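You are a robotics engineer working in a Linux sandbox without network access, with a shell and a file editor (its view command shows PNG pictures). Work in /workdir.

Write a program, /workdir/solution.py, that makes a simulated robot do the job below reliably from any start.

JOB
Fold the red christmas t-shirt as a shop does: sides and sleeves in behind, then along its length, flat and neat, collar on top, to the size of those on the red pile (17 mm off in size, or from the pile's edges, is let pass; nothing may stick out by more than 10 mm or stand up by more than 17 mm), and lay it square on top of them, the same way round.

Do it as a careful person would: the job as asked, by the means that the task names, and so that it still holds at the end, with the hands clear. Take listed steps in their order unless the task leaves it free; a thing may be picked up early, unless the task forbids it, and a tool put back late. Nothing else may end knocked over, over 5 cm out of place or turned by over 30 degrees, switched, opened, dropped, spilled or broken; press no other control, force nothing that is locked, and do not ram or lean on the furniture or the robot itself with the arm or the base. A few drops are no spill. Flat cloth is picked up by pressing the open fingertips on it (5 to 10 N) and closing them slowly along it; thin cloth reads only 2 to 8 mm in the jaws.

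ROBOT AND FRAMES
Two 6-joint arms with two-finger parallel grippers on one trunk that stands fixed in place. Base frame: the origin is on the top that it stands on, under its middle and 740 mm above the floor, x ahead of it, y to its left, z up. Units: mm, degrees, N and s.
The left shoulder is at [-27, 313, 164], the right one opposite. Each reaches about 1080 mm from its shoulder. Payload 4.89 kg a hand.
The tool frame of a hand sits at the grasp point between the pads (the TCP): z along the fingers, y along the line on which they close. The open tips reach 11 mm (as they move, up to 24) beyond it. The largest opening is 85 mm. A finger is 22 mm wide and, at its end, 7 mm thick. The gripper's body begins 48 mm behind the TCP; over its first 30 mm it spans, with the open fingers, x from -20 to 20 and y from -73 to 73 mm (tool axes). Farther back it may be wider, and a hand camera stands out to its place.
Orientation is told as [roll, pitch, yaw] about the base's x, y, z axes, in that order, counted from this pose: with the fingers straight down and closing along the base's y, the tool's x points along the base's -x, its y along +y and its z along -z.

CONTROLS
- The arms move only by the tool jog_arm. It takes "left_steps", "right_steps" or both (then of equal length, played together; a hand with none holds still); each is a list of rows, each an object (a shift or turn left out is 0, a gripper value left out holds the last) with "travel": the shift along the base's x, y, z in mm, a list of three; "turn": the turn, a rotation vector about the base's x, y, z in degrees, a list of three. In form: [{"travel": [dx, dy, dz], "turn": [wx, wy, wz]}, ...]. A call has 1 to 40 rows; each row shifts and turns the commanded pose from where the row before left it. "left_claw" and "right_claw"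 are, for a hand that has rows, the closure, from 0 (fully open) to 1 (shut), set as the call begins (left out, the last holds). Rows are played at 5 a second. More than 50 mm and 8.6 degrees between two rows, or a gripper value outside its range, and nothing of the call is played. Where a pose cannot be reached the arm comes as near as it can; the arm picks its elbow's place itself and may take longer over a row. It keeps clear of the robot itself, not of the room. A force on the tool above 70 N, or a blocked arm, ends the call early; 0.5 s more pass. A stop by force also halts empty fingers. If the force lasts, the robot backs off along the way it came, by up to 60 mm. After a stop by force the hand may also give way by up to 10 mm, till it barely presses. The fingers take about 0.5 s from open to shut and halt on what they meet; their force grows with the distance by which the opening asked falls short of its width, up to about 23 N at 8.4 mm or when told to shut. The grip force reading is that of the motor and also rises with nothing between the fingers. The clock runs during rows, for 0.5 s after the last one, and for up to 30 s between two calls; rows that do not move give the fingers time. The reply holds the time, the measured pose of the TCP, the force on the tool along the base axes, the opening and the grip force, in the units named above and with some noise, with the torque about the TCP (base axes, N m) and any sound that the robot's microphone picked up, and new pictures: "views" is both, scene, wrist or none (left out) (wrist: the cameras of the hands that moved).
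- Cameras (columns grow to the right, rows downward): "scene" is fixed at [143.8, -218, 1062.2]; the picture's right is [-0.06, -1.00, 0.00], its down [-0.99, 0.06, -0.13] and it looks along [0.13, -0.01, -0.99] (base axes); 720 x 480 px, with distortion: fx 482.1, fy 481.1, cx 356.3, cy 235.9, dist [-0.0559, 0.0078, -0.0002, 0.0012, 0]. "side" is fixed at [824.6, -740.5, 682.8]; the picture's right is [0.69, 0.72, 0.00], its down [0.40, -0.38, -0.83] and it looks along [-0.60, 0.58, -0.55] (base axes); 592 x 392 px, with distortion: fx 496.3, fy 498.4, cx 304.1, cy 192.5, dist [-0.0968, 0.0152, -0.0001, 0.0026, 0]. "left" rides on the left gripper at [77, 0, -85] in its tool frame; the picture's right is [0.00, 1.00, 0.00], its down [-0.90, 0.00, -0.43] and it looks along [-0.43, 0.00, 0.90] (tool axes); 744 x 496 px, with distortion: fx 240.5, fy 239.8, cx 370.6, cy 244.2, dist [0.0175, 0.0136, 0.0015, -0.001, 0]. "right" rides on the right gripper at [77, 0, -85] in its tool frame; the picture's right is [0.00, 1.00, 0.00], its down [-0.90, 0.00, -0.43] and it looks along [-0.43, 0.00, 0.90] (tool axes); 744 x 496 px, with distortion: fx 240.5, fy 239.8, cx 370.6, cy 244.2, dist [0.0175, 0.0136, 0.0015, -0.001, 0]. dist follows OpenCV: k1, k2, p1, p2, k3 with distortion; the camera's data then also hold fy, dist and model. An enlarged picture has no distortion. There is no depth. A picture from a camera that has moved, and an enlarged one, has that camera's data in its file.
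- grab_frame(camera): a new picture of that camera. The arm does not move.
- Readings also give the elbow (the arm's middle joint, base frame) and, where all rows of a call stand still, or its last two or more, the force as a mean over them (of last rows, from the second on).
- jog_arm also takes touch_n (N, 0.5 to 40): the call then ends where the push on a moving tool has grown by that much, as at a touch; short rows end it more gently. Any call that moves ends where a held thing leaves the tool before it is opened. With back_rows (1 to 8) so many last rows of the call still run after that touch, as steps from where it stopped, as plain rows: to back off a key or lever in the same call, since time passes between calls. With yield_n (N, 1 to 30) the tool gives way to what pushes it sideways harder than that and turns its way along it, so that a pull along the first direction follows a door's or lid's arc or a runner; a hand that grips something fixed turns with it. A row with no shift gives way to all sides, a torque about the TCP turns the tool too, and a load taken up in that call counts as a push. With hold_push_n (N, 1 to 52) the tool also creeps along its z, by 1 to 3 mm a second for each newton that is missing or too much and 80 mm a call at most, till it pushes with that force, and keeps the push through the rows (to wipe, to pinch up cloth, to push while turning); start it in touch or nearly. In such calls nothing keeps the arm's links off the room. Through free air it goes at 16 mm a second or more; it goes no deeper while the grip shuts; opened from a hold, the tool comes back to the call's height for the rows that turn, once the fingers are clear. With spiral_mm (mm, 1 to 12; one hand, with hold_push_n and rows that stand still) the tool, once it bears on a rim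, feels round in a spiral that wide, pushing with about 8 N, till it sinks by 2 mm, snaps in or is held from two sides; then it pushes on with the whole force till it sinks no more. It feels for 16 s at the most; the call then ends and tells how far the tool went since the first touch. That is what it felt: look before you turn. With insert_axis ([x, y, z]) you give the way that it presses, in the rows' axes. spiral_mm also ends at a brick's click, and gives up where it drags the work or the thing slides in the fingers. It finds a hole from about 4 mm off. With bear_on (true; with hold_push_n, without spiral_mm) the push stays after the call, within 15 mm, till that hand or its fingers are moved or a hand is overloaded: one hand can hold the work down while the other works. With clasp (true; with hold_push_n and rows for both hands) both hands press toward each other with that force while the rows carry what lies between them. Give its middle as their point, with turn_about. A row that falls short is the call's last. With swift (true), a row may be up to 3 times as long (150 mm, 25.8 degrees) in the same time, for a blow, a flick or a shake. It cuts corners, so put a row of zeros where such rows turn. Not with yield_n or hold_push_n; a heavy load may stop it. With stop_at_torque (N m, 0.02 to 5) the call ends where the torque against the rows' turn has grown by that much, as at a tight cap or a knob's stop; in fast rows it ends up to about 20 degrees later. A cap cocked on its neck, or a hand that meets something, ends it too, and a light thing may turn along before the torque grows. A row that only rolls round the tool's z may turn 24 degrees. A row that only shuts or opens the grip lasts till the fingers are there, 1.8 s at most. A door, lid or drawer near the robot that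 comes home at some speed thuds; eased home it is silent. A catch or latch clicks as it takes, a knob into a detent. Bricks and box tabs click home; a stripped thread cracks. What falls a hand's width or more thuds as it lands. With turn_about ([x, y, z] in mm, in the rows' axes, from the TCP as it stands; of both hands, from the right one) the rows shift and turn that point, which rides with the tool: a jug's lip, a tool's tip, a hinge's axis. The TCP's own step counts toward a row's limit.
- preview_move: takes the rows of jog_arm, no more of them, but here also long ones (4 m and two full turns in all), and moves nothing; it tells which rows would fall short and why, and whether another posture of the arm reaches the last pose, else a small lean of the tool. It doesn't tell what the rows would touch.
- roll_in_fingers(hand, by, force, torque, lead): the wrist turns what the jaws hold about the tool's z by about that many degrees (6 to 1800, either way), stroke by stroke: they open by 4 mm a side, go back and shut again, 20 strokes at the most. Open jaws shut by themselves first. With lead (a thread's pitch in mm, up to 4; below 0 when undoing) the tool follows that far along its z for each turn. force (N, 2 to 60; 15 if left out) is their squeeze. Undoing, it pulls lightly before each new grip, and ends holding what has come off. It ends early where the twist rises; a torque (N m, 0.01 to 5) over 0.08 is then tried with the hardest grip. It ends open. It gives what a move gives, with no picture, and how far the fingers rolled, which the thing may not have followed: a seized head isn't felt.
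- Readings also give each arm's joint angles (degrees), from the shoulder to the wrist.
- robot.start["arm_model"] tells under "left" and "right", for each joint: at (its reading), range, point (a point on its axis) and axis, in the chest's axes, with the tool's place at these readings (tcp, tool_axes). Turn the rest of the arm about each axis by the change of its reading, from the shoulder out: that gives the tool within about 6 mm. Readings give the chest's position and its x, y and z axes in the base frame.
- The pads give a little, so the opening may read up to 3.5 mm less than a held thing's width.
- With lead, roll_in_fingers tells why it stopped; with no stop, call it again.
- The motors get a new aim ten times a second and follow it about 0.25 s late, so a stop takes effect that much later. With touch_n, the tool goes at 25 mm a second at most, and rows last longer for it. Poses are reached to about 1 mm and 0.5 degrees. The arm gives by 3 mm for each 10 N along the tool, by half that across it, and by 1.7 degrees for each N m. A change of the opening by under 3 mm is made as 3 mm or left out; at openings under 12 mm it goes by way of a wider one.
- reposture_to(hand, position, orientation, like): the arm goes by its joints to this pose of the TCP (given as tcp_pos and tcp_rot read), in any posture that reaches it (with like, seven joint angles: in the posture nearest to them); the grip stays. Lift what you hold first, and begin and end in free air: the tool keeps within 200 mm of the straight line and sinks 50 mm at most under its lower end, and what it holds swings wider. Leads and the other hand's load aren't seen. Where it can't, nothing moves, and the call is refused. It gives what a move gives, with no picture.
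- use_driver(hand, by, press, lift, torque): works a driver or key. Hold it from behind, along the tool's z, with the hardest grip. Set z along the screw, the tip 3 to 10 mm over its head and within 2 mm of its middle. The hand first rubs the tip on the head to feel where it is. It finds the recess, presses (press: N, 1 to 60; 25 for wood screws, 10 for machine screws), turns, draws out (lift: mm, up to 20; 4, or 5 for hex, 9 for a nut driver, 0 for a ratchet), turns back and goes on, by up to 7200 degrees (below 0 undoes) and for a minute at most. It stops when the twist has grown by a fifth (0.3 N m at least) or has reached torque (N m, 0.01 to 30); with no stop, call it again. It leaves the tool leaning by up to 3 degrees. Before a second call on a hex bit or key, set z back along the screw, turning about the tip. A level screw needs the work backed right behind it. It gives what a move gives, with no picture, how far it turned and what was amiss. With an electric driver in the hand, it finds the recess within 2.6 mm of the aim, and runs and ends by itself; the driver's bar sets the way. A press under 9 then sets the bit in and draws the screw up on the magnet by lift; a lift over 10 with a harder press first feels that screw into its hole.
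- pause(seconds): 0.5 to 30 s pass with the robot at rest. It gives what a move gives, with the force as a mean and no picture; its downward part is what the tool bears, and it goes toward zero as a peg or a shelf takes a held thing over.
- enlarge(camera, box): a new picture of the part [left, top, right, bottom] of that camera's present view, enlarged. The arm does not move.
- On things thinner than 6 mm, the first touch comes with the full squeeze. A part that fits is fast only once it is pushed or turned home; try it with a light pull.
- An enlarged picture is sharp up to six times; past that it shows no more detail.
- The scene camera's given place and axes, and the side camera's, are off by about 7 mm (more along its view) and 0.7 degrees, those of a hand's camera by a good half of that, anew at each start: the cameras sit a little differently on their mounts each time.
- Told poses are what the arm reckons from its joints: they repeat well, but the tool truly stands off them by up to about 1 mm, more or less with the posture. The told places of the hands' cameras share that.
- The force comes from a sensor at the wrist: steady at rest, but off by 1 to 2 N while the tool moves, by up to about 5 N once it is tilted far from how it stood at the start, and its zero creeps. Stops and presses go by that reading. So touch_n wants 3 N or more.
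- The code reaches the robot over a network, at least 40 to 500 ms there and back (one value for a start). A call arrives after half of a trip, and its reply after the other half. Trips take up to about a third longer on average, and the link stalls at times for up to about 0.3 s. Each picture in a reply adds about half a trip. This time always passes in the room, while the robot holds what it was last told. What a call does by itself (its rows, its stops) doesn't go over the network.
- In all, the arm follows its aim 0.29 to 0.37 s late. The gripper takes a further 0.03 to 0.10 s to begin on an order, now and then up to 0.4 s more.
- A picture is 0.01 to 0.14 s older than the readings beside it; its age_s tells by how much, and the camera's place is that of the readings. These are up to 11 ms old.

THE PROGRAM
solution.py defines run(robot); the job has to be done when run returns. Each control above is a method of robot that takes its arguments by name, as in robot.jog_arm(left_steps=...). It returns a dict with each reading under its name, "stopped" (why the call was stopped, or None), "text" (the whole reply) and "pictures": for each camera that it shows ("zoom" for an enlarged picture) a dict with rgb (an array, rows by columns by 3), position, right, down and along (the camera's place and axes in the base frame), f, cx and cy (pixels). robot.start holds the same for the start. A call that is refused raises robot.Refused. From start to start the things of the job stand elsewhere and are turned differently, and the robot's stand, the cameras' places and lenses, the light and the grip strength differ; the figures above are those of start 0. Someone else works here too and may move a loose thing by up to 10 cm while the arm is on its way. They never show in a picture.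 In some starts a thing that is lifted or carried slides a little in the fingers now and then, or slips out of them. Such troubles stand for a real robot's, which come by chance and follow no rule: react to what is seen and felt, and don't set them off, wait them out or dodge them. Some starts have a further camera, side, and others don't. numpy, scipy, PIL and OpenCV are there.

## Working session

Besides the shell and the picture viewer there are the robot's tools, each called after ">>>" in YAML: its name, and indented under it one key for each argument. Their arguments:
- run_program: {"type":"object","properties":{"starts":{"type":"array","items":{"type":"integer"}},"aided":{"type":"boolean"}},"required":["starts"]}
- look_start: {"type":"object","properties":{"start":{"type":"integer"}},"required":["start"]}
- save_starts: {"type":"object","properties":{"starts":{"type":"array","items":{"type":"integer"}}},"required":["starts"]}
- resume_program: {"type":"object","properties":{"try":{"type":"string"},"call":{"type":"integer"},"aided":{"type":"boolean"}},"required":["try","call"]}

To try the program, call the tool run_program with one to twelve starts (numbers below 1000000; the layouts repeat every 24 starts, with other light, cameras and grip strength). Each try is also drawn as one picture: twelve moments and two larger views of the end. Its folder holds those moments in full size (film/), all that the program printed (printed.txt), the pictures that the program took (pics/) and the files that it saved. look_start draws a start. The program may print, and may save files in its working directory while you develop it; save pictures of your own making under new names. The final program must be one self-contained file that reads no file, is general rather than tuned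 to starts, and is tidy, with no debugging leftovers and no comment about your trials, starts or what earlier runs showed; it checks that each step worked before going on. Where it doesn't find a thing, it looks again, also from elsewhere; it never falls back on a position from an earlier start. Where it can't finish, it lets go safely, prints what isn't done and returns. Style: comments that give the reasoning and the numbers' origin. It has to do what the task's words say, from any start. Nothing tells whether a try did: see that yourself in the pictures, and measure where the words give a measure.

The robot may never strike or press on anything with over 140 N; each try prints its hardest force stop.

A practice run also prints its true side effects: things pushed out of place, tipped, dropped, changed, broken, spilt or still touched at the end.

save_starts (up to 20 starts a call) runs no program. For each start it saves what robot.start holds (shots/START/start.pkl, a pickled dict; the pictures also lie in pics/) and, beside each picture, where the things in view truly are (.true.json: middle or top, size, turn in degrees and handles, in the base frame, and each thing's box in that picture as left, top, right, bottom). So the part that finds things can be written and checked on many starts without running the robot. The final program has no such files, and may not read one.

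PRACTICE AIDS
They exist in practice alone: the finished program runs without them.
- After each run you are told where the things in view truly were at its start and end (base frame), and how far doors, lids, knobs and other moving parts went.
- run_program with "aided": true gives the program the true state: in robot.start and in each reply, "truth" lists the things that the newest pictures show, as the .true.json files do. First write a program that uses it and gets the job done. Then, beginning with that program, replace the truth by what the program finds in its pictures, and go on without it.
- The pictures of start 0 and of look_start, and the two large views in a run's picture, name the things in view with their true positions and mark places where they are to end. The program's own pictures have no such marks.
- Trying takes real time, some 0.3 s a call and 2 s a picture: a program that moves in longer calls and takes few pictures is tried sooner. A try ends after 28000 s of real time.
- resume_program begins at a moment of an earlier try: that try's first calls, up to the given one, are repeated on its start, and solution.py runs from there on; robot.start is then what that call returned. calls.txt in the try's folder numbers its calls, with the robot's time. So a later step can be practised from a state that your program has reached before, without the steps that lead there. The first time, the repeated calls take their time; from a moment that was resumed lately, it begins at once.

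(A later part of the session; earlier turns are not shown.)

```bash
cd /workdir && cat src/b_arm.py src/c_move.py
```

```text
# ---------------------------------------------------------------------------
# The arms' shape. A hand's pose is six numbers: the place of the shut
# fingertips, the yaw, and the lean (degrees towards x and y) of the wrist.
# ---------------------------------------------------------------------------

TIP = 24.0                      # shut fingertips beyond the TCP (data sheet)
BASES = np.array([[60.0, 420.0, 0.0], [60.0, -420.0, 0.0]])
# Link lengths as robot.start["arm_model"] gives them.
SHOULDER_Z, UPPER_ARM, FOREARM, WRIST_OFFSET, WRIST_LINK, TOOL_LINK = 164, 425, 392.2, 133.3, 100, 242
MARGIN = 12.0                   # free room asked round every link


def tool_axes(pose):
    yaw, lean = np.radians(pose[..., 3]), np.radians(pose[..., 4:6])
    tilt = length(lean)[..., None] + 1e-9
    k = np.concatenate([across(lean), 0 * tilt], -1) / tilt

    def tilted(x, y):
        v = np.stack([x, y, 0 * x], -1)
        along = (k * v).sum(-1, keepdims=True)
        return v * np.cos(tilt) + np.cross(k, v) * np.sin(tilt) + k * along * (1 - np.cos(tilt))

    x, y = tilted(-np.cos(yaw), -np.sin(yaw)), tilted(-np.sin(yaw), np.cos(yaw))
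    return x, y, np.cross(x, y)


def tcp_frame(pose):
    """The TCP's place, and its turn counted from the fingers-down pose."""
    x, y, z = tool_axes(pose)
    return pose[..., :3] - TIP * z, Rotation.from_matrix(np.stack([-x, y, -z], -1))


# Each link is a row of balls: (name, radius, count). The radii are those at
# which preview_move begins to report that the arm would meet the robot.
LINKS = [("shoulder", 90, 2), ("upper", 70, 8), ("elbow", 55, 3), ("forearm", 48, 9),
         ("wrist1", 44, 4), ("wrist2", 44, 3), ("wrist3", 44, 3), ("body", 38, 2),
         ("knuckles", 15, 5), ("finger", 11, 3), ("finger", 11, 3), ("camera", 15, 2)]
BALL_LINK = np.array([name for name, _, n in LINKS for _ in range(n)])
BALL_RADIUS = np.array([float(r) for _, r, n in LINKS for _ in range(n)])
# The robot's fixed parts: both bases, and the foot, bracket and pole between them.
STAND = [((60, 420, 20), (60, 420, 175), 100, 3), ((60, -420, 20), (60, -420, 175), 100, 3),
         ((0, 0, 10), (0, 0, 50), 55, 2), ((-80, 0, 78), (25, 0, 78), 28, 4),
         ((-8, 0, 80), (-200, 0, 790), 38, 18)]
STAND_BALLS = np.concatenate([np.linspace(a, b, n) for a, b, _, n in STAND])
STAND_RADIUS = np.array([float(r) for _, _, r, n in STAND for _ in range(n)])


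def arm_shape(hand, pose, gap):
    """The arm's balls, and how far (about mm) its joints are from their ends."""
    x, y, z = tool_axes(pose)
    side = (-1, 1)[hand]
    tcp = pose[..., :3] - TIP * z
    wrist3 = tcp - TOOL_LINK * z
    out = (wrist3 - BASES[hand])[..., :2]
    swing = angle(out) - side * np.degrees(np.arcsin(np.minimum(WRIST_OFFSET / length(out), 1)))
    ahead = np.concatenate([heading(swing), 0 * swing[..., None]], -1)
    inward = side * np.cross(UP, ahead)
    link = unit(side * np.cross(z, inward))
    wrist2 = wrist3 - WRIST_LINK * link
    shoulder = BASES[hand] + SHOULDER_Z * UP + 0 * tcp
    far, high = ((wrist2 - shoulder) * ahead).sum(-1), (wrist2 - shoulder)[..., 2]
    reach = np.hypot(far, high)
    rise = np.arctan2(high, far) + np.arccos(np.clip(
        (UPPER_ARM ** 2 + reach ** 2 - FOREARM ** 2) / (2 * UPPER_ARM * reach), -1, 1))
    elbow = shoulder + UPPER_ARM * (np.cos(rise)[..., None] * ahead + np.sin(rise)[..., None] * UP)
    wrist1 = wrist2 - WRIST_OFFSET * inward
    roll = np.degrees(np.arctan2(-(y * link).sum(-1), -(x * link).sum(-1)))
    roll = pose[..., 3] - swing + wrap(roll - pose[..., 3] + swing)
    knuckle, finger, end = (42 + 18 * gap / 85) * y, (gap / 2 + 6) * y, (12 - 12 * gap / 85) * z
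    ends = [(shoulder + 70 * inward, shoulder + 142 * inward),
            (shoulder + 138 * inward, elbow + 138 * inward),
            (elbow + 150 * inward, elbow + 7 * inward), (elbow + 7 * inward, wrist1 + 7 * inward),
            (wrist1 - 10 * inward, wrist2), (wrist2 - 20 * link, wrist3 - 30 * link),
            (wrist3 - 15 * z, tcp - 165 * z), (tcp - 130 * z, tcp - 95 * z),
            (tcp - 63 * z - knuckle, tcp - 63 * z + knuckle),
            (tcp - 35 * z + finger, tcp + end + finger), (tcp - 35 * z - finger, tcp + end - finger),
            (tcp + 80 * x - 92 * z, tcp + 50 * x - 110 * z)]
    balls = np.concatenate([np.linspace(a, b, n, axis=-2) for (a, b), (_, _, n) in zip(ends, LINKS)], -2)
    # A nearly straight elbow is slow, and the last joint ends at 175 degrees.
    slack = np.stack([810 - reach, reach - 130, 2 * (172 - np.abs(roll)), 2 * (165 - np.abs(swing))], -1)
    return balls, slack


def least_distances():
    """For each ball of the arms, how near each ball of the robot may come."""
    n = len(BALL_RADIUS)
    least = np.tile(BALL_RADIUS, 2)[:, None] + np.r_[BALL_RADIUS, BALL_RADIUS, STAND_RADIUS]
    root = np.isin(BALL_LINK, ("shoulder", "upper"))
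    hand = ~root & ~np.isin(BALL_LINK, ("elbow", "forearm", "wrist1"))
    tested = np.zeros(least.shape, bool)
    tested[:n, n:2 * n] = True
    for k in (0, n):
        tested[k:k + n, k:k + n] = np.outer(hand, root)
        tested[k:k + n, 2 * n:] = ~root[:, None]
    least[:n, n:2 * n] += 10        # two arms that move together lag unequally
    return np.where(tested, least, -1e3)


LEAST = least_distances()
IS_FINGER = np.tile(BALL_LINK == "finger", 2)


def crowding(poses, gaps, walls):
    """For pairs of poses [n, 2, 6]: a penalty for links that come nearer than
    MARGIN to anything, its slope by each pose, and each pair's least room."""
    nudged = poses[None] + 0.1 * np.r_[np.zeros((1, 6)), np.eye(6)][:, None, None]
    shapes = [arm_shape(h, nudged[:, :, h], gaps[h]) for h in (0, 1)]
    balls = np.concatenate([s[0][0] for s in shapes], 1)
    count, n = balls.shape[:2]
    others = np.concatenate([balls, np.broadcast_to(STAND_BALLS, (count,) + STAND_BALLS.shape)], 1)
    square = ((balls ** 2).sum(-1)[:, :, None] + (others ** 2).sum(-1)[:, None]
              - 2 * balls @ others.transpose(0, 2, 1))
    s, i, j = np.nonzero(square < np.maximum(LEAST + MARGIN, 0) ** 2 - 1e-3)
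    apart = balls[s, i] - others[s, j]
    depth = LEAST[i, j] + MARGIN - length(apart)
    push = np.zeros(others.shape)
    np.add.at(push, (s, i), -2 * depth[:, None] * unit(apart))
    np.add.at(push, (s, j), 2 * depth[:, None] * unit(apart))
    push, penalty, worst = push[:, :n], (depth ** 2).sum(), np.zeros(count)
    np.maximum.at(worst, s, depth)
    radius = np.tile(BALL_RADIUS, 2)
    for normal, offset in walls + [(-UP, 0.0)]:
        depth = np.maximum(balls @ normal + radius + MARGIN - offset, 0)
        if normal[2]:
            depth[:, IS_FINGER] = 0
        push += 2 * depth[..., None] * normal
        penalty, worst = penalty + (depth ** 2).sum(), np.maximum(worst, depth.max(1))
    slope = np.zeros(poses.shape)
    for h, (moved, slack) in enumerate(shapes):
        depth = np.maximum(MARGIN - slack[0], 0)
        penalty, worst = penalty + (depth ** 2).sum(), np.maximum(worst, depth.max(1))
        slope[:, h] = 10 * (np.einsum("ksbx,sbx->sk", moved[1:] - moved[0], push[:, h * n // 2:(h + 1) * n // 2])
                            - np.einsum("ksb,sb->sk", slack[1:] - slack[0], 2 * depth))
    return penalty, slope, MARGIN - worst


# How far a waypoint may give to make room, at the same cost each: mm in x, y,
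# z, then degrees of yaw, of lean across and of lean along the closing line.
PINCHING = (0, 0, 0, 5, 12, 4)
HOLDING = (0, 0, 0, 5, 15, 15)
ALOFT = (0, 0, 0, 12, 30, 30)
VIEWING = (25, 25, 15, 15, 5, 5)
PASSING = (100, 100, 30, 60, 30, 30)
IDLE = (150, 150, 80, 90, 30, 30)


def at(place, z, yaw, lean=(0, 0), give=HOLDING):
    """A waypoint: a pose, followed by how far it may give."""
    return np.r_[place[0], place[1], z, yaw, lean, give].astype(float)


def make_room(way, gaps, walls):
    """Bend waypoints [n, 2, 12] as little as needed for the whole way to be
    free. Gives the poses, the cost of the bending and the least room."""
    wish, count = way[..., :6], len(way)
    basis = np.einsum("nhk,kl->nhkl", way[..., 6:], np.eye(6))
    basis[..., 4, 4:] = way[..., 10:11] * heading(wish[..., 3])
    basis[..., 5, 4:] = way[..., 11:12] * heading(wish[..., 3] + 90)
    step = np.diff(wish, axis=0)
    travel = length(step[..., :3]) + 2 * length(step[..., 3:])
    along = np.concatenate([[0]] + [k + np.arange(1, m + 1) / m for k, m in
                                    enumerate(np.ceil(travel.max(1) / 70 + 0.1))])
    blend = np.maximum(1 - np.abs(along[:, None] - np.arange(count)), 0)
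    # A change of 10 degrees in 100 mm costs as much as one unit of give.
    stiff = np.r_[0, 0, 0, 0.3, 1, 1] / (travel[..., None] + 10)

    def bent(x):
        return np.einsum("nhk,nhkl->nhl", x.reshape(count, 2, 6), basis)

    def cost(x):
        bend = bent(x)
        penalty, slope, _ = crowding(np.einsum("sn,nhk->shk", blend, wish + bend), gaps, walls)
        slope = np.einsum("sn,shk->nhk", blend, slope) / 4
        change = np.diff(bend, axis=0)
        slope[1:] += 2 * stiff * change
        slope[:-1] -= 2 * stiff * change
        return (x @ x + penalty / 4 + (stiff * change ** 2).sum(),
                2 * x + np.einsum("nhl,nhkl->nhk", slope, basis).ravel())

    # Close to its own base an arm has to lean outwards, so the search starts there.
    out = wish[..., :2] - BASES[:, :2]
    lean = unit(out + (100, 0)) * np.maximum(300 - length(out), 0)[..., None] / 5
    first = np.zeros(wish.shape)
    first[..., 4:] = np.einsum("nhkl,nhl->nhk", basis[..., 4:, 4:], lean) / np.maximum(way[..., 10:], 15) ** 2
    best = optimize.minimize(cost, first.ravel(), jac=True, method="L-BFGS-B",
                             options={"maxiter": 90, "ftol": 1e-4})
    poses = wish + bent(best.x)
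    room = crowding(np.einsum("sn,nhk->shk", blend, poses), gaps, walls)[2]
    if not way[0, :, 6:].any():     # from a tight place, any way that is no tighter will do
        room = room - min(room[0] - 1, 0)
    return poses, best.fun, room.min()


# ---------------------------------------------------------------------------
# Moving the arms
# ---------------------------------------------------------------------------

OPEN = 85.0                     # the largest opening
CLEAR = 90.0                    # fingertips this high pass over any heap of one shirt
Choice = namedtuple("Choice", "cost poses hands gap")


def parked(hand, yaw=0.0):
    """Out of the way: ahead of the arm's own base and above all cloth."""
    return at((390, BASES[hand, 1]), 260, yaw, give=IDLE)


class Arms:
    """Both arms, with the poses and openings that were last asked of them."""

    def __init__(self, robot):
        self.robot, self.reply = robot, robot.start
        self.poses, self.gaps, self.holding, self.walls = np.zeros((2, 6)), [OPEN, OPEN], [], []
        self.read_back()

    def reading(self, hand, name):
        return np.asarray(self.reply[HANDS[hand] + "_" + name], float)

    def read_back(self):
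        """Take the measured poses for the commanded ones."""
        for hand in (0, 1):
            turn = Rotation.from_euler("xyz", self.reading(hand, "tcp_rot"), degrees=True)
            back = turn.apply(UP)
            lean = unit(back[:2]) * np.degrees(np.arccos(min(back[2], 1)))
            yaw = (Rotation.from_rotvec([*across(lean), 0], degrees=True).inv() * turn).as_rotvec(degrees=True)[2]
            yaw = self.poses[hand, 3] + wrap(yaw - self.poses[hand, 3])
            self.poses[hand] = np.r_[self.reading(hand, "tcp_pos") - TIP * back, yaw, lean]

    def here(self, hand, shift=(0, 0, 0), give=HOLDING):
        return np.r_[self.poses[hand] + np.r_[shift, 0, 0, 0], give]

    def plan(self, tracks):
        """A free way from here through {hand: waypoints}; a hand without a
        track steps aside if it is empty and in the way."""
        count = len(next(iter(tracks.values())))
        way = []
        for hand in (0, 1):
            aside = HOLDING if hand in self.holding or self.poses[hand, 2] < CLEAR - 5 else (150, 150, 0, 90, 30, 30)
            way.append([self.here(hand, give=np.zeros(6))]
                       + list(tracks.get(hand, [self.here(hand, give=aside)] * count)))
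        return make_room(np.stack(way, 1), self.gaps, self.walls)

    def jog(self, rows, gaps=(), **options):
        for hand in dict(gaps):
            self.gaps[hand] = gaps[hand]
        for hand in rows:
            options[HANDS[hand] + "_steps"] = rows[hand]
            options[HANDS[hand] + "_claw"] = 1 - self.gaps[hand] / OPEN
        self.reply = self.robot.jog_arm(**options)
        trace_reply(self)  # DEV

    def play(self, poses, step=45, gaps=(), **options):
        """Go through pairs of poses, by at most `step` mm a row."""
        rows, frames = [[], []], [tcp_frame(p) for p in self.poses]
        for start, end in zip([self.poses] + list(poses), poses):
            change = end - start
            turn = np.abs(change[:, 3]) + length(change[:, 4:])
            count = int(np.ceil(max((length(change[:, :3]) + 0.45 * turn).max() / step, turn.max() / 8)))
            for k in range(1, count + 1):
                for hand in (0, 1):
                    place, rot = tcp_frame(start[hand] + change[hand] * k / count)
                    rows[hand].append({"travel": (place - frames[hand][0]).tolist(),
                                       "turn": (rot * frames[hand][1].inv()).as_rotvec(degrees=True).tolist()})
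                    frames[hand] = place, rot
        for hand in (0, 1):
            rows[hand] += [{}] * options.get("rest", not rows[hand])
        options.pop("rest", None)
        self.poses = poses[-1].copy()
        for k in range(0, len(rows[0]), 40):
            self.jog({hand: rows[hand][k:k + 40] for hand in (0, 1)}, gaps, **options)
            if self.reply["stopped"] or "out of reach" in self.reply["text"]:
                self.read_back()
                if "touch_n" in options and self.reply["stopped"]:
                    return
                raise Trouble("a move ended early: %s" % (self.reply["stopped"] or "out of reach"))

    def move(self, tracks, **options):
        poses, _, room = self.plan(tracks)
        if room < 0:
            raise Trouble("there is no free way")
        self.play(poses[1:], **options)

    def shift(self, shifts, **options):
        """Short straight moves: {hand: [dx, dy, dz]}."""
        self.move({hand: [self.here(hand, shift)] for hand, shift in shifts.items()}, **options)

    def way_to(self, goals):
        """Poses by which empty hands go up, over and to {hand: waypoint}; where
        that way is barred, they go higher or by their parking places."""
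        rise = {h: self.here(h, (0, 0, max(0, CLEAR - self.poses[h, 2])), ALOFT) for h in goals}
        tries = []
        for detour in (0, 1, 2):
            tracks = {}
            for h, goal in goals.items():
                via = [np.r_[rise[h][:6] + (goal - rise[h])[:6] * t, PASSING] for t in (1 / 3, 2 / 3)]
                for point in via:
                    point[2], point[8] = max(point[2], CLEAR + 20) + 120 * (detour == 1), 0
                    if detour == 2:
                        point[:3] = parked(h)[:3]
                tracks[h] = [rise[h], *via, goal]
            poses, cost, room = self.plan(tracks)
            if room >= 0:
                tries.append((cost, detour, poses))
                if cost < 15:
                    break
        if not tries:
            raise Trouble("there is no free way")
        return min(tries)[2][1:]

    def choose(self, way, gap, orders=None):
        """Share out the tracks of a way [n, 1 or 2, 12] among the hands. The
        jaws close alike at yaws half a turn apart, so those are tried too.
        Gives the least strained Choice."""
        way, choices = np.array(way), []
        for order in orders or ([(0, 1), (1, 0)] if way.shape[1] == 2 else [(0,), (1,)]):
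            turned = []
            for k, hand in enumerate(order):
                options = [way[:, k] + np.eye(12)[3] * 180 * n for n in range(-3, 4)]
                turned.append([t for t in options if arm_shape(hand, t[:, :6], gap)[1][:, 2].min() > -70])
            for tracks in itertools.product(*turned):
                both = np.array([[self.here(h) if h in self.holding else parked(h) for h in (0, 1)]] * len(way))
                both[:, order] = np.stack(tracks, 1)
                poses, cost, room = make_room(both, [gap, gap], self.walls)
                if room >= 4:
                    cost += sum(abs(poses[0, h, 3] - self.poses[h, 3]) for h in order) / 200
                    choices.append(Choice(cost, poses, order, gap))
        if not choices:
            raise Trouble("the hands can't reach there")
        best = min(choices, key=lambda choice: choice.cost)
        log("choice", best.cost, best.hands, len(choices))  # DEV
        return best

    def press(self, choice, surface=0.0):
        """Press the fingertips on the cloth at the choice's first poses."""
        first, hands, gap = choice.poses[0], list(choice.hands), choice.gap
        goals = {h: np.r_[first[h, :2], CLEAR, first[h, 3:], ALOFT] for h in hands}
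        for other in {0, 1} - set(hands) - set(self.holding):
            goals[other] = np.r_[first[other], IDLE]
        over = self.way_to(goals)

        def down_to(z):
            target = over[-1].copy()
            for h in hands:
                # A leaning fingertip (22 mm wide) touches with its corner, and
                # open fingers are shorter than shut ones by about gap^2 / 900.
                sideways, lengthways = np.abs(heading(first[h, 3] + np.array([0, 90])) @ np.radians(first[h, 4:]))
                target[h] = first[h]
                target[h, 2] = z + surface + 11 * sideways + (gap / 2 + 5) * lengthways - gap ** 2 / 900
            return target

        self.play([*over, down_to(30), down_to(8), down_to(1)], gaps={h: gap for h in hands})
        for _ in range(4):
            # The arm gives 0.3 mm a newton; 5 to 10 N are wanted.
            missing = np.array([7 - self.reading(h, "wrist_force")[2] for h in hands])
            if np.abs(missing).max() < 3.5:
                return
            target = self.poses.copy()
            target[hands, 2] -= 0.3 * missing
            self.play([target])

    def pinch(self, choice, surface=0.0):
        self.press(choice, surface)
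        target = self.poses.copy()
        target[list(choice.hands), 2] += choice.gap ** 2 / 900
        self.holding += choice.hands
        self.play([target], gaps={h: 0.0 for h in choice.hands}, rest=1)
        self.check_hold()

    def check_hold(self):
        # Empty jaws read 0; two layers of this cloth read 1.5 mm or more.
        if any(self.reading(h, "finger_gap") < 0.5 for h in self.holding):
            raise Trouble("a hand holds no cloth")

    def follow(self, choice, start=1, end=None, **options):
        self.play(choice.poses[start:end], **options)
        self.check_hold()

    def stretch(self, most):
        """Draw the hands apart till the cloth is taut. Gives their distance."""
        apart = self.poses[0, :2] - self.poses[1, :2]
        shift = np.r_[unit(apart) * (most - length(apart)) / 2, 0]
        self.shift({0: shift, 1: -shift}, step=8, touch_n=3)
        self.read_back()
        self.check_hold()
        return length(self.poses[0, :2] - self.poses[1, :2])

    def release(self, wipe=(0, 0), gap=30.0):
        """Open a little. The edge that was held stands between the jaws; a
        low stroke of the hands by `wipe` lays it down."""
        hands, self.holding = self.holding, []
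        self.play([self.poses], gaps={h: gap for h in hands})
        if length(wipe):
            self.shift({h: (*wipe, -2) for h in hands}, step=12)
```

```bash
cd /workdir && cat src/d_see.py src/e_table.py
```

```text
# ---------------------------------------------------------------------------
# Seeing. Pictures are redrawn as maps of a level plane, in base coordinates.
# ---------------------------------------------------------------------------

CELL = 1.5                      # mm; about a hand camera's pixel from 360 mm
MAP = np.stack(np.meshgrid(np.arange(-150, 720, CELL), np.arange(-680, 680, CELL), indexing="ij"), -1)
SPACING = 4.0                   # mm between the points of an outline


class Frame:
    """A place and a direction on the table: w counts along it, u to its right."""

    def __init__(self, origin, axis):
        self.origin, self.axis = np.array(origin, float), unit(axis)
        self.right = -across(self.axis)

    def __call__(self, u, w):
        return self.origin + np.multiply.outer(u, self.right) + np.multiply.outer(w, self.axis)

    def local(self, points):
        return (points - self.origin) @ np.stack([self.right, self.axis], -1)


class Box(Frame):
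    """The smallest rectangle round some points, its axis nearest to `hint`."""

    def __init__(self, points, hint):
        turn = cv2.minAreaRect(points.astype(np.float32))[2]
        axes = heading(turn + 90.0 * np.arange(4))
        super().__init__((0, 0), axes[np.argmax(axes @ hint)])
        inside = self.local(points)
        self.origin = self(*(inside.min(0) + inside.max(0)) / 2)
        self.size = np.ptp(inside, axis=0)

    def corners(self, margin=0.0):
        return self(*(np.array([[-1, -1], [1, -1], [1, 1], [-1, 1]]) * (self.size / 2 + margin)).T)

    def distance(self, points):
        """How far points lie outside the rectangle (below 0 inside)."""
        out = np.abs(self.local(points)) - self.size / 2
        return length(np.maximum(out, 0)) + np.minimum(out.max(-1), 0)


def cells(points):
    """Points as OpenCV wants them on a map."""
    return np.round((points - MAP[0, 0]) / CELL)[..., ::-1].astype(np.int32)


def filled(polygon):
    return cv2.fillPoly(np.zeros(MAP.shape[:2], np.uint8), [cells(polygon)], 1) > 0


def resampled(loop):
    """A closed line as evenly spaced points, anticlockwise."""
    if (across(loop) * np.roll(loop, -1, 0)).sum() < 0:
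        loop = loop[::-1]
    loop = np.r_[loop, loop[:1]]
    arc = np.r_[0, np.cumsum(length(np.diff(loop, axis=0)))]
    steps = np.arange(0, arc[-1] - SPACING / 2, SPACING)
    return np.stack([np.interp(steps, arc, loop[:, k]) for k in (0, 1)], -1)


def outward(loop, reach=2):
    return -across(unit(np.roll(loop, -reach, 0) - np.roll(loop, reach, 0)))


def outlines(mask, least_area):
    """The outlines of a mask's patches, largest first."""
    found = cv2.findContours(mask.astype(np.uint8), cv2.RETR_EXTERNAL, cv2.CHAIN_APPROX_NONE)[0]
    loops = []
    for contour in sorted(found, key=cv2.contourArea, reverse=True):
        if cv2.contourArea(contour) * CELL ** 2 >= least_area:
            loop = MAP[contour[:, 0, 1], contour[:, 0, 0]]
            loop = resampled(ndimage.gaussian_filter1d(loop, 1.0, axis=0, mode="wrap"))
            loops.append(loop + outward(loop) * CELL / 2)   # the contour runs through the last cells inside
    return loops


def redness(rgb):
    """About 0.7 on the cloth and near 0 on the table, in light and shade alike."""
    return (rgb[..., 0] - rgb[..., 1:].max(-1)) / (rgb[..., 0] + 8)


RED = 0.3                       # the redness of an even mix of cloth and table


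class View:
    """A picture with its camera; `mount` corrects the camera's told place
    (mm) and axes (degrees), and `balls` are the robot's links at the time."""

    def __init__(self, picture, mount=np.zeros(6), balls=STAND_BALLS, radii=STAND_RADIUS):
        self.picture, self.balls, self.radii = picture, balls, radii
        axes = np.stack([picture[k] for k in ("right", "down", "along")], -1)
        self.place = picture["position"] + axes @ mount[:3]
        self.axes = axes @ Rotation.from_rotvec(mount[3:], degrees=True).as_matrix()
        self.maps = {}

    def pixels(self, points, z):
        p = self.picture
        ray = ((points - self.place[:2]) @ self.axes[:2] + (z - self.place[2]) * self.axes[2]).astype(np.float32)
        x, y = (ray[..., k] / np.maximum(ray[..., 2], 1) for k in (0, 1))
        k1, k2, p1, p2, k3 = p.get("dist", np.zeros(5))
        r2 = np.minimum(x * x + y * y, 5)
        scale = 1 + r2 * (k1 + r2 * (k2 + r2 * k3))
        return (p["f"] * (x * scale + 2 * p1 * x * y + p2 * (r2 + 2 * x * x)) + p["cx"],
                p.get("fy", p["f"]) * (y * scale + p1 * (r2 + 2 * y * y) + 2 * p2 * x * y) + p["cy"])

    def map(self, z):
        """The colours of the plane at height z; black outside the picture."""
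        if z not in self.maps:
            columns, rows = (np.float32(v) for v in self.pixels(MAP, z))
            rgb = cv2.remap(np.float32(self.picture["rgb"]), columns, rows, cv2.INTER_LINEAR)
            self.maps[z] = cv2.GaussianBlur(rgb, (0, 0), 0.8)
        return self.maps[z]

    def red(self, z):
        return ndimage.binary_opening(redness(self.map(z)) > RED)

    def shows(self, points, z):
        """Whether points are in the picture and not behind the robot."""
        columns, rows = self.pixels(points, z)
        height, width = self.picture["rgb"].shape[:2]
        rays = np.c_[points, np.full(len(points), z)] - self.place
        balls = self.balls - self.place
        depth = unit(rays) @ balls.T
        hidden = ((depth > self.radii + 40) & (depth < length(rays)[:, None])
                  & (length(balls) ** 2 - depth ** 2 < self.radii ** 2)).any(1)
        return ~hidden & (columns > 5) & (columns < width - 5) & (rows > 5) & (rows < height - 5)

    def onto(self, points, z, new_z):
        """Where points of the map at height z lie if they truly are at new_z."""
        return self.place[:2] + (points - self.place[:2]) * (new_z - self.place[2]) / (z - self.place[2])

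    def trees(self, z):
        """The middles of the printed trees: green patches on a white disc."""
        rgb = self.map(z)
        green = (rgb[..., 1] - rgb[..., 0]) / (rgb[..., 1] + 8) > 0.13
        green &= rgb[..., 1] > rgb[..., 2]
        labels, count = ndimage.label(ndimage.binary_closing(ndimage.binary_opening(green), iterations=5))
        areas = np.bincount(labels.ravel()) * CELL ** 2
        return [MAP[labels == k].mean(0) for k in range(1, count + 1) if 500 < areas[k] < 5000]


# ---------------------------------------------------------------------------
# The shirt and the pile
# ---------------------------------------------------------------------------

# Half of the shirt as it lies flat, measured in pictures: u from its middle
# line, w from its hem.
HEM_CORNER, ARMPIT, CUFF_CORNER = np.array([160.0, 0]), np.array([162.0, 257]), np.array([200.0, 250])
SLEEVE_TIP, SHOULDER, NECK = np.array([243.0, 338]), np.array([130.0, 400]), np.array([47.0, 437])
HALF = np.array([HEM_CORNER, ARMPIT, CUFF_CORNER, SLEEVE_TIP, SHOULDER, NECK, (25, 429), (0, 427)])
PATTERN = resampled(np.r_[HALF, HALF[-2::-1] * (-1, 1)])
PRINT_RADIUS, PRINT_W = 67.0, 280.0
FOLDED = np.array([189.0, 229.0])   # only to know the pile by; its size is then measured


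def find_pile(view, z):
    """Among the printed trees, the one that a red rectangle surrounds best:
    (score from 0 to 1, the tree's place, the rectangle), or None."""
    u, w = (g.ravel() for g in np.meshgrid(np.arange(-125, 126, 6.0), np.arange(-145, 146, 6.0)))
    tree_w = -45.0                  # the tree lies this far from the pile's middle, away from the collar
    out = np.maximum(np.abs(u) - FOLDED[0] / 2, np.abs(w) - FOLDED[1] / 2)
    disc = np.hypot(u, w - tree_w) - PRINT_RADIUS
    inside, outside = (out < -6) & (disc > 6) & (w < 90), (out > 8) | (disc < -8)
    red, best = view.red(z), None
    for tree in view.trees(z):
        for turn in range(0, 360, 4):
            frame = Frame(tree - tree_w * heading(turn), heading(turn))
            column, row = np.clip(cells(frame(u, w)), 0, np.array(red.shape[::-1]) - 1).T
            score = red[row, column][inside].mean() - red[row, column][outside].mean()
            if best is None or score > best[0]:
                best = score, tree, frame
    if best is None:
        return None
    return best[0], best[1], Box(best[2](*(FOLDED / 2 * [[-1, -1], [1, -1], [1, 1], [-1, 1]]).T), best[2].axis)


def fit_pattern(outline, seen, flat_x, expected=None):
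    """Lay the flat pattern on an outline so that as much of it as possible
    agrees, near the expected frame if there is one. Only between the two
    flat_x need the cloth lie flat. Gives the pattern's frame and, for each of
    its points, how far off it is."""
    seen = seen & (outline[:, 0] > flat_x[0])
    tree, normals, pattern_normals = spatial.cKDTree(outline), outward(outline), outward(PATTERN)

    def compare(frame):
        points = frame(*PATTERN.T)
        turned = frame(*pattern_normals.T) - frame.origin
        off, nearest = tree.query(points)
        agrees = seen[nearest] & ((turned * normals[nearest]).sum(1) > 0.7)
        return points, nearest, np.where(agrees, off, 99)

    def settle(frame):
        for tolerance in (20, 14, 10, 7, 7):
            points, nearest, off = compare(frame)
            weight, normal, middle = np.exp(-(off / tolerance) ** 2 / 2), normals[nearest], points.mean(0)
            rows = np.c_[normal, (across(points - middle) * normal).sum(1) / 200]
            error = ((outline[nearest] - points) * normal).sum(1)
            step = np.linalg.solve((rows.T * weight) @ rows + 0.5 * np.eye(3), (rows.T * weight) @ error)
            frame = Frame(frame.origin + step[:2] + across(frame.origin - middle) * step[2] / 200,
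                          frame.axis + across(frame.axis) * step[2] / 200)
        points, _, off = compare(frame)
        stray = depth_in(PATTERN, frame.local(outline)) < -25
        missing = (depth_in(outline, points) < -20) & (points[:, 0] > flat_x[0] + 30) & (points[:, 0] < flat_x[1])
        return np.exp(-(off / 8) ** 2 / 2).sum() - 0.3 * stray.sum() - 0.4 * missing.sum(), frame, off

    if expected:
        return settle(expected)[1:]
    # Start wherever 160 mm of the outline look like the pattern round a corner.
    window, count = np.arange(-20, 21), len(outline)
    pieces = (outline @ (1, 1j))[(np.arange(count)[:, None] + window) % count]
    middles = pieces.mean(1)
    pieces = pieces - middles[:, None]
    fits = []
    for corner in [c * (side, 1) for c in (HEM_CORNER, SLEEVE_TIP, NECK) for side in (-1, 1)]:
        piece = (PATTERN @ (1, 1j))[(np.argmin(length(PATTERN - corner)) + window) % len(PATTERN)]
        match = pieces @ np.conj(piece - piece.mean())
        misfit = (np.abs(pieces) ** 2).sum(1) - 2 * np.abs(match)
        dips = np.flatnonzero(misfit == ndimage.minimum_filter1d(misfit, 15, mode="wrap"))
        for k in dips[np.argsort(misfit[dips])][:4]:
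            turn = match[k] / abs(match[k])
            origin = middles[k] - turn * piece.mean()
            fits.append(settle(Frame((origin.real, origin.imag), (-turn.imag, turn.real))))
    return max(fits, key=lambda fit: fit[0])[1:]


def depth_in(loop, points):
    """How far points lie inside an outline (below 0 outside)."""
    distance, nearest = spatial.cKDTree(loop).query(points)
    return distance * np.sign(((loop[nearest] - points) * outward(loop)[nearest]).sum(-1))


CLOTH_Z = 3.0                   # the height of a flat shirt's outline


class Sight:
    """The shirt in one picture: its outline, and which points of it are true
    edges rather than the end of what shows."""

    def __init__(self, view, red, outline, seen):
        self.view, self.red, self.outline, self.seen = view, red, outline, seen
        self.middle = MAP[filled(outline)].mean(0)
        self.frame = self.off = None

    def fit(self, flat_x, expected=None):
        self.frame, self.off = fit_pattern(self.outline, self.seen, flat_x, expected)

    def agreement(self, part):
        """The share of a part of the pattern that the outline follows."""
        return (self.off[part] < 9).mean()

    def print_shows(self):
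        """Whether the outline encloses much that is not red."""
        inside = ndimage.binary_erosion(filled(self.outline), iterations=5)
        return (inside & ~self.red).sum() * CELL ** 2 > 2500

    def tip(self, k):
        """Outline point k as a tip: its place and the way into the cloth."""
        near = self.outline[(k + np.arange(-12, 13)) % len(self.outline)]
        return self.outline[k], unit(near.mean(0) - self.outline[k])

    def farthest(self, direction, near, reach):
        """The outline's tip in a direction, within reach of a place; or None."""
        close = length(self.outline - near) < reach
        if close.any():
            return self.tip(np.argmax(np.where(close, self.outline @ direction, -np.inf)))
        return None

    def tips(self):
        """The outline's tips, those that stand out most first."""
        chord = (np.roll(self.outline, 10, 0) + np.roll(self.outline, -10, 0)) / 2
        score = length(self.outline - self.middle) + 2 * ((self.outline - chord) * outward(self.outline)).sum(1)
        score = np.where(ndimage.minimum_filter1d(self.seen, 5, mode="wrap"), score, 0)
        peaks = np.flatnonzero((score == ndimage.maximum_filter1d(score, 21, mode="wrap")) & (score > 0))
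        return [self.tip(k) for k in peaks[np.argsort(-score[peaks])]]


class Table:
    """The table's far end, the pile and the shirt, as the hand cameras show them."""

    def __init__(self, arms):
        self.arms, self.mounts = arms, np.zeros((2, 6))
        self.fence(520.0)           # room for a first look; the far side may be a wall
        views = [self.look(np.array([260.0, 110 * s]), 380, hand, 90 * s) for hand, s in ((0, 1), (1, -1))]
        self.find_end(views)
        self.top = 40.0             # a first guess at the pile's height
        self.search_pile(views)
        self.calibrate()
        self.measure_pile()

    def fence(self, wall):
        # A wall behind the robot is out of the cameras' sight; it can be no
        # nearer than the pole of the scene camera, which leans back to x = -205.
        self.wall = wall
        self.arms.walls = [(np.array([1.0, 0, 0]), wall), (np.array([-1.0, 0, 0]), 205.0)]

    def look(self, place, z, hand=None, yaw=0.0):
        """A picture of a place, with the fingertips at height z. A lean of 15
        degrees and this lead put the place in the middle of what the fingers
        leave free."""
        arms = self.arms
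        hand = int(place[1] < 0) if hand is None else hand
        tips = np.minimum(place + heading(yaw) * (63 + 0.14 * z), (self.wall - 130, np.inf))
        goals = {hand: at(tips, z, yaw, 15 * heading(yaw), VIEWING)}
        if 1 - hand not in arms.holding:
            goals[1 - hand] = parked(1 - hand, np.clip(arms.poses[1 - hand, 3], -100, 100))
        arms.play(arms.way_to(goals), gaps={hand: OPEN}, rest=1)
        arms.read_back()
        picture = arms.robot.grab_frame(camera=HANDS[hand])["pictures"][HANDS[hand]]
        balls = np.concatenate([arm_shape(h, arms.poses[h], arms.gaps[h])[0] for h in (0, 1)] + [STAND_BALLS])
        # The radii hold a safety margin of about a fifth that hides nothing.
        return View(picture, self.mounts[hand], balls, 0.8 * np.r_[BALL_RADIUS, BALL_RADIUS, STAND_RADIUS])

    def find_end(self, views):
        """The table ends where the colour steps most along x: at the dark foot
        of a wall, or at an edge beyond which the bluish floor shows."""
        part = (MAP[:, 0, 0] > 330)[:, None], np.abs(MAP[0, :, 1]) < 330
        part = np.ix_(np.flatnonzero(part[0]), np.flatnonzero(part[1])[::6])
        places, steps = MAP[part], []
        for view in views:
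            rgb = view.map(0)[part]
            bare = view.shows(places.reshape(-1, 2), 0).reshape(places.shape[:2])
            bare = ndimage.binary_erosion(bare & (redness(rgb) < RED) & (rgb.min(-1) > 40), np.ones((9, 1)))
            step = ndimage.gaussian_filter1d(np.log(rgb + 5), 2, axis=0, order=1)
            steps.append(np.ma.masked_array(step, np.dstack([~bare] * 3)))
        steps = np.ma.concatenate(steps, 1)
        profile = np.ma.median(steps, axis=1).filled(0) * (steps.count(1) > 10)
        k = np.argmax(length(profile))
        red, _, blue = profile[max(k - 10, 0):k + 10].sum(0)
        self.end = places[k, 0, 0]
        # Blue gains about 18 % on red over an edge, and nothing on a wall.
        self.fence(2000.0 if blue - red > 0.08 else self.end - 8)
        log("end", self.end, float(blue - red))  # DEV

    def search_pile(self, views):
        """Find the pile in these pictures, or else in pictures from elsewhere."""
        places = [np.array([x, y]) for x in (180.0, 380.0) for y in (250.0, -250.0)]
        while True:
            found = [f for f in (find_pile(view, self.top) for view in views) if f and f[0] > 0.55]
            if found:
                _, self.tree, self.pile = max(found, key=lambda f: f[0])
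                return
            if not places:
                raise Trouble("the pile is not to be seen")
            views = [self.look(places.pop(0), 380)]

    def calibrate(self):
        """Both cameras look at the pile's tree from several sides. That gives
        the errors of their mounts, and the pile's height."""
        sights = []
        for hand, (yaw, z) in itertools.product((0, 1), ((90, 330), (90, 170), (0, 230), (-90, 330))):
            try:
                view = self.look(self.tree, z, hand, yaw * (1, -1)[hand])
            except Trouble:
                continue
            sights += [(hand, view.picture, np.array(view.pixels(tree, self.top)))
                       for tree in view.trees(self.top) if length(tree - self.tree) < 30
                       and view.shows(tree + 40 * heading(np.arange(0.0, 360, 45)), self.top).all()]

        def misfit(x):
            # The mounts err by about 4 mm and 0.4 degrees; a tree is found to 0.5 px.
            mounts = x[3:].reshape(2, 6)
            errors = [(View(picture, mounts[hand]).pixels(x[:2], x[2]) - pixel) / 0.5 for hand, picture, pixel in sights]
            return np.concatenate(errors + [(x[:3] - start[:3]) / 30, (mounts / [3, 3, 3, 0.3, 0.3, 0.3]).ravel()])

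        start = np.r_[self.tree, self.top, np.zeros(12)]
        best = optimize.least_squares(misfit, start, loss="soft_l1", f_scale=2).x
        self.tree, self.top, self.mounts = best[:2], best[2], best[3:].reshape(2, 6)
        log("calib", len(sights), best, misfit(best)[:2 * len(sights)] / 2)  # DEV

    def measure_pile(self):
        """The pile's top, from straight above, where its sides don't show."""
        for _ in range(3):
            view = self.look(self.pile.origin + (50, 0), 260)
            found = find_pile(view, self.top)
            if not found or found[0] < 0.55:
                self.search_pile([])
                continue
            moved = length(found[2].origin - self.pile.origin)
            _, self.tree, self.pile = found
            patch = outlines(view.red(self.top) & filled(self.pile.corners(14)), 0)[0]
            if moved < 40 and view.shows(patch, self.top).mean() > 0.9:
                self.pile = Box(patch, self.pile.axis)
                break
        # The shirt is folded on the other side of the table, beyond `border`.
        self.side = -np.sign(self.pile.origin[1])
        self.border = (self.side * self.pile.corners()[:, 1]).max()
        log("pile", self.pile.origin, float(angle(self.pile.axis)) - 90, self.pile.size, self.top, self.tree, self.pile.local(self.tree))  # DEV
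        snap("pile", view, self.top, self.pile.origin, 160, [self.pile.corners()])  # DEV

    def place(self, x, out):
        """The place at x, `out` mm to the working side."""
        return np.array([x, self.side * out], float)

    def sight(self, view, z=CLOTH_Z):
        """The largest red patch beside the pile, or None."""
        corners = self.pile.corners(8)
        corners = np.r_[view.onto(corners, self.top, z), view.onto(self.pile.corners(14), 0, z)]
        pile = filled(cv2.convexHull(np.float32(corners))[:, 0])
        red = view.red(z)
        loops = outlines(red & ~pile, 3000)
        if not loops:
            return None
        outline = loops[0]
        beside = outline + 7 * outward(outline)
        column, row = np.clip(cells(beside), 0, np.array(red.shape[::-1]) - 1).T
        seen = view.shows(beside, z) & ~pile[row, column] & (outline[:, 0] < self.end - 3)
        return Sight(view, red, outline, seen)

    def shirt(self, place, z=380, name="shirt"):
        """Look at the shirt; again if it is elsewhere or partly out of sight."""
        elsewhere = [self.place(x, out) for x, out in ((280, 250), (280, -50), (280, -330), (80, 200))]
        for _ in range(6):
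            sight = self.sight(self.look(place, z))
            if sight is None:
                if not elsewhere:
                    break
                place, z = elsewhere.pop(0), 380
            elif sight.seen.all() or length(sight.middle - place) < 70:
                snap_sight(name, sight)  # DEV
                return sight
            else:
                place = sight.middle
        raise Trouble("the shirt is not to be seen")
```

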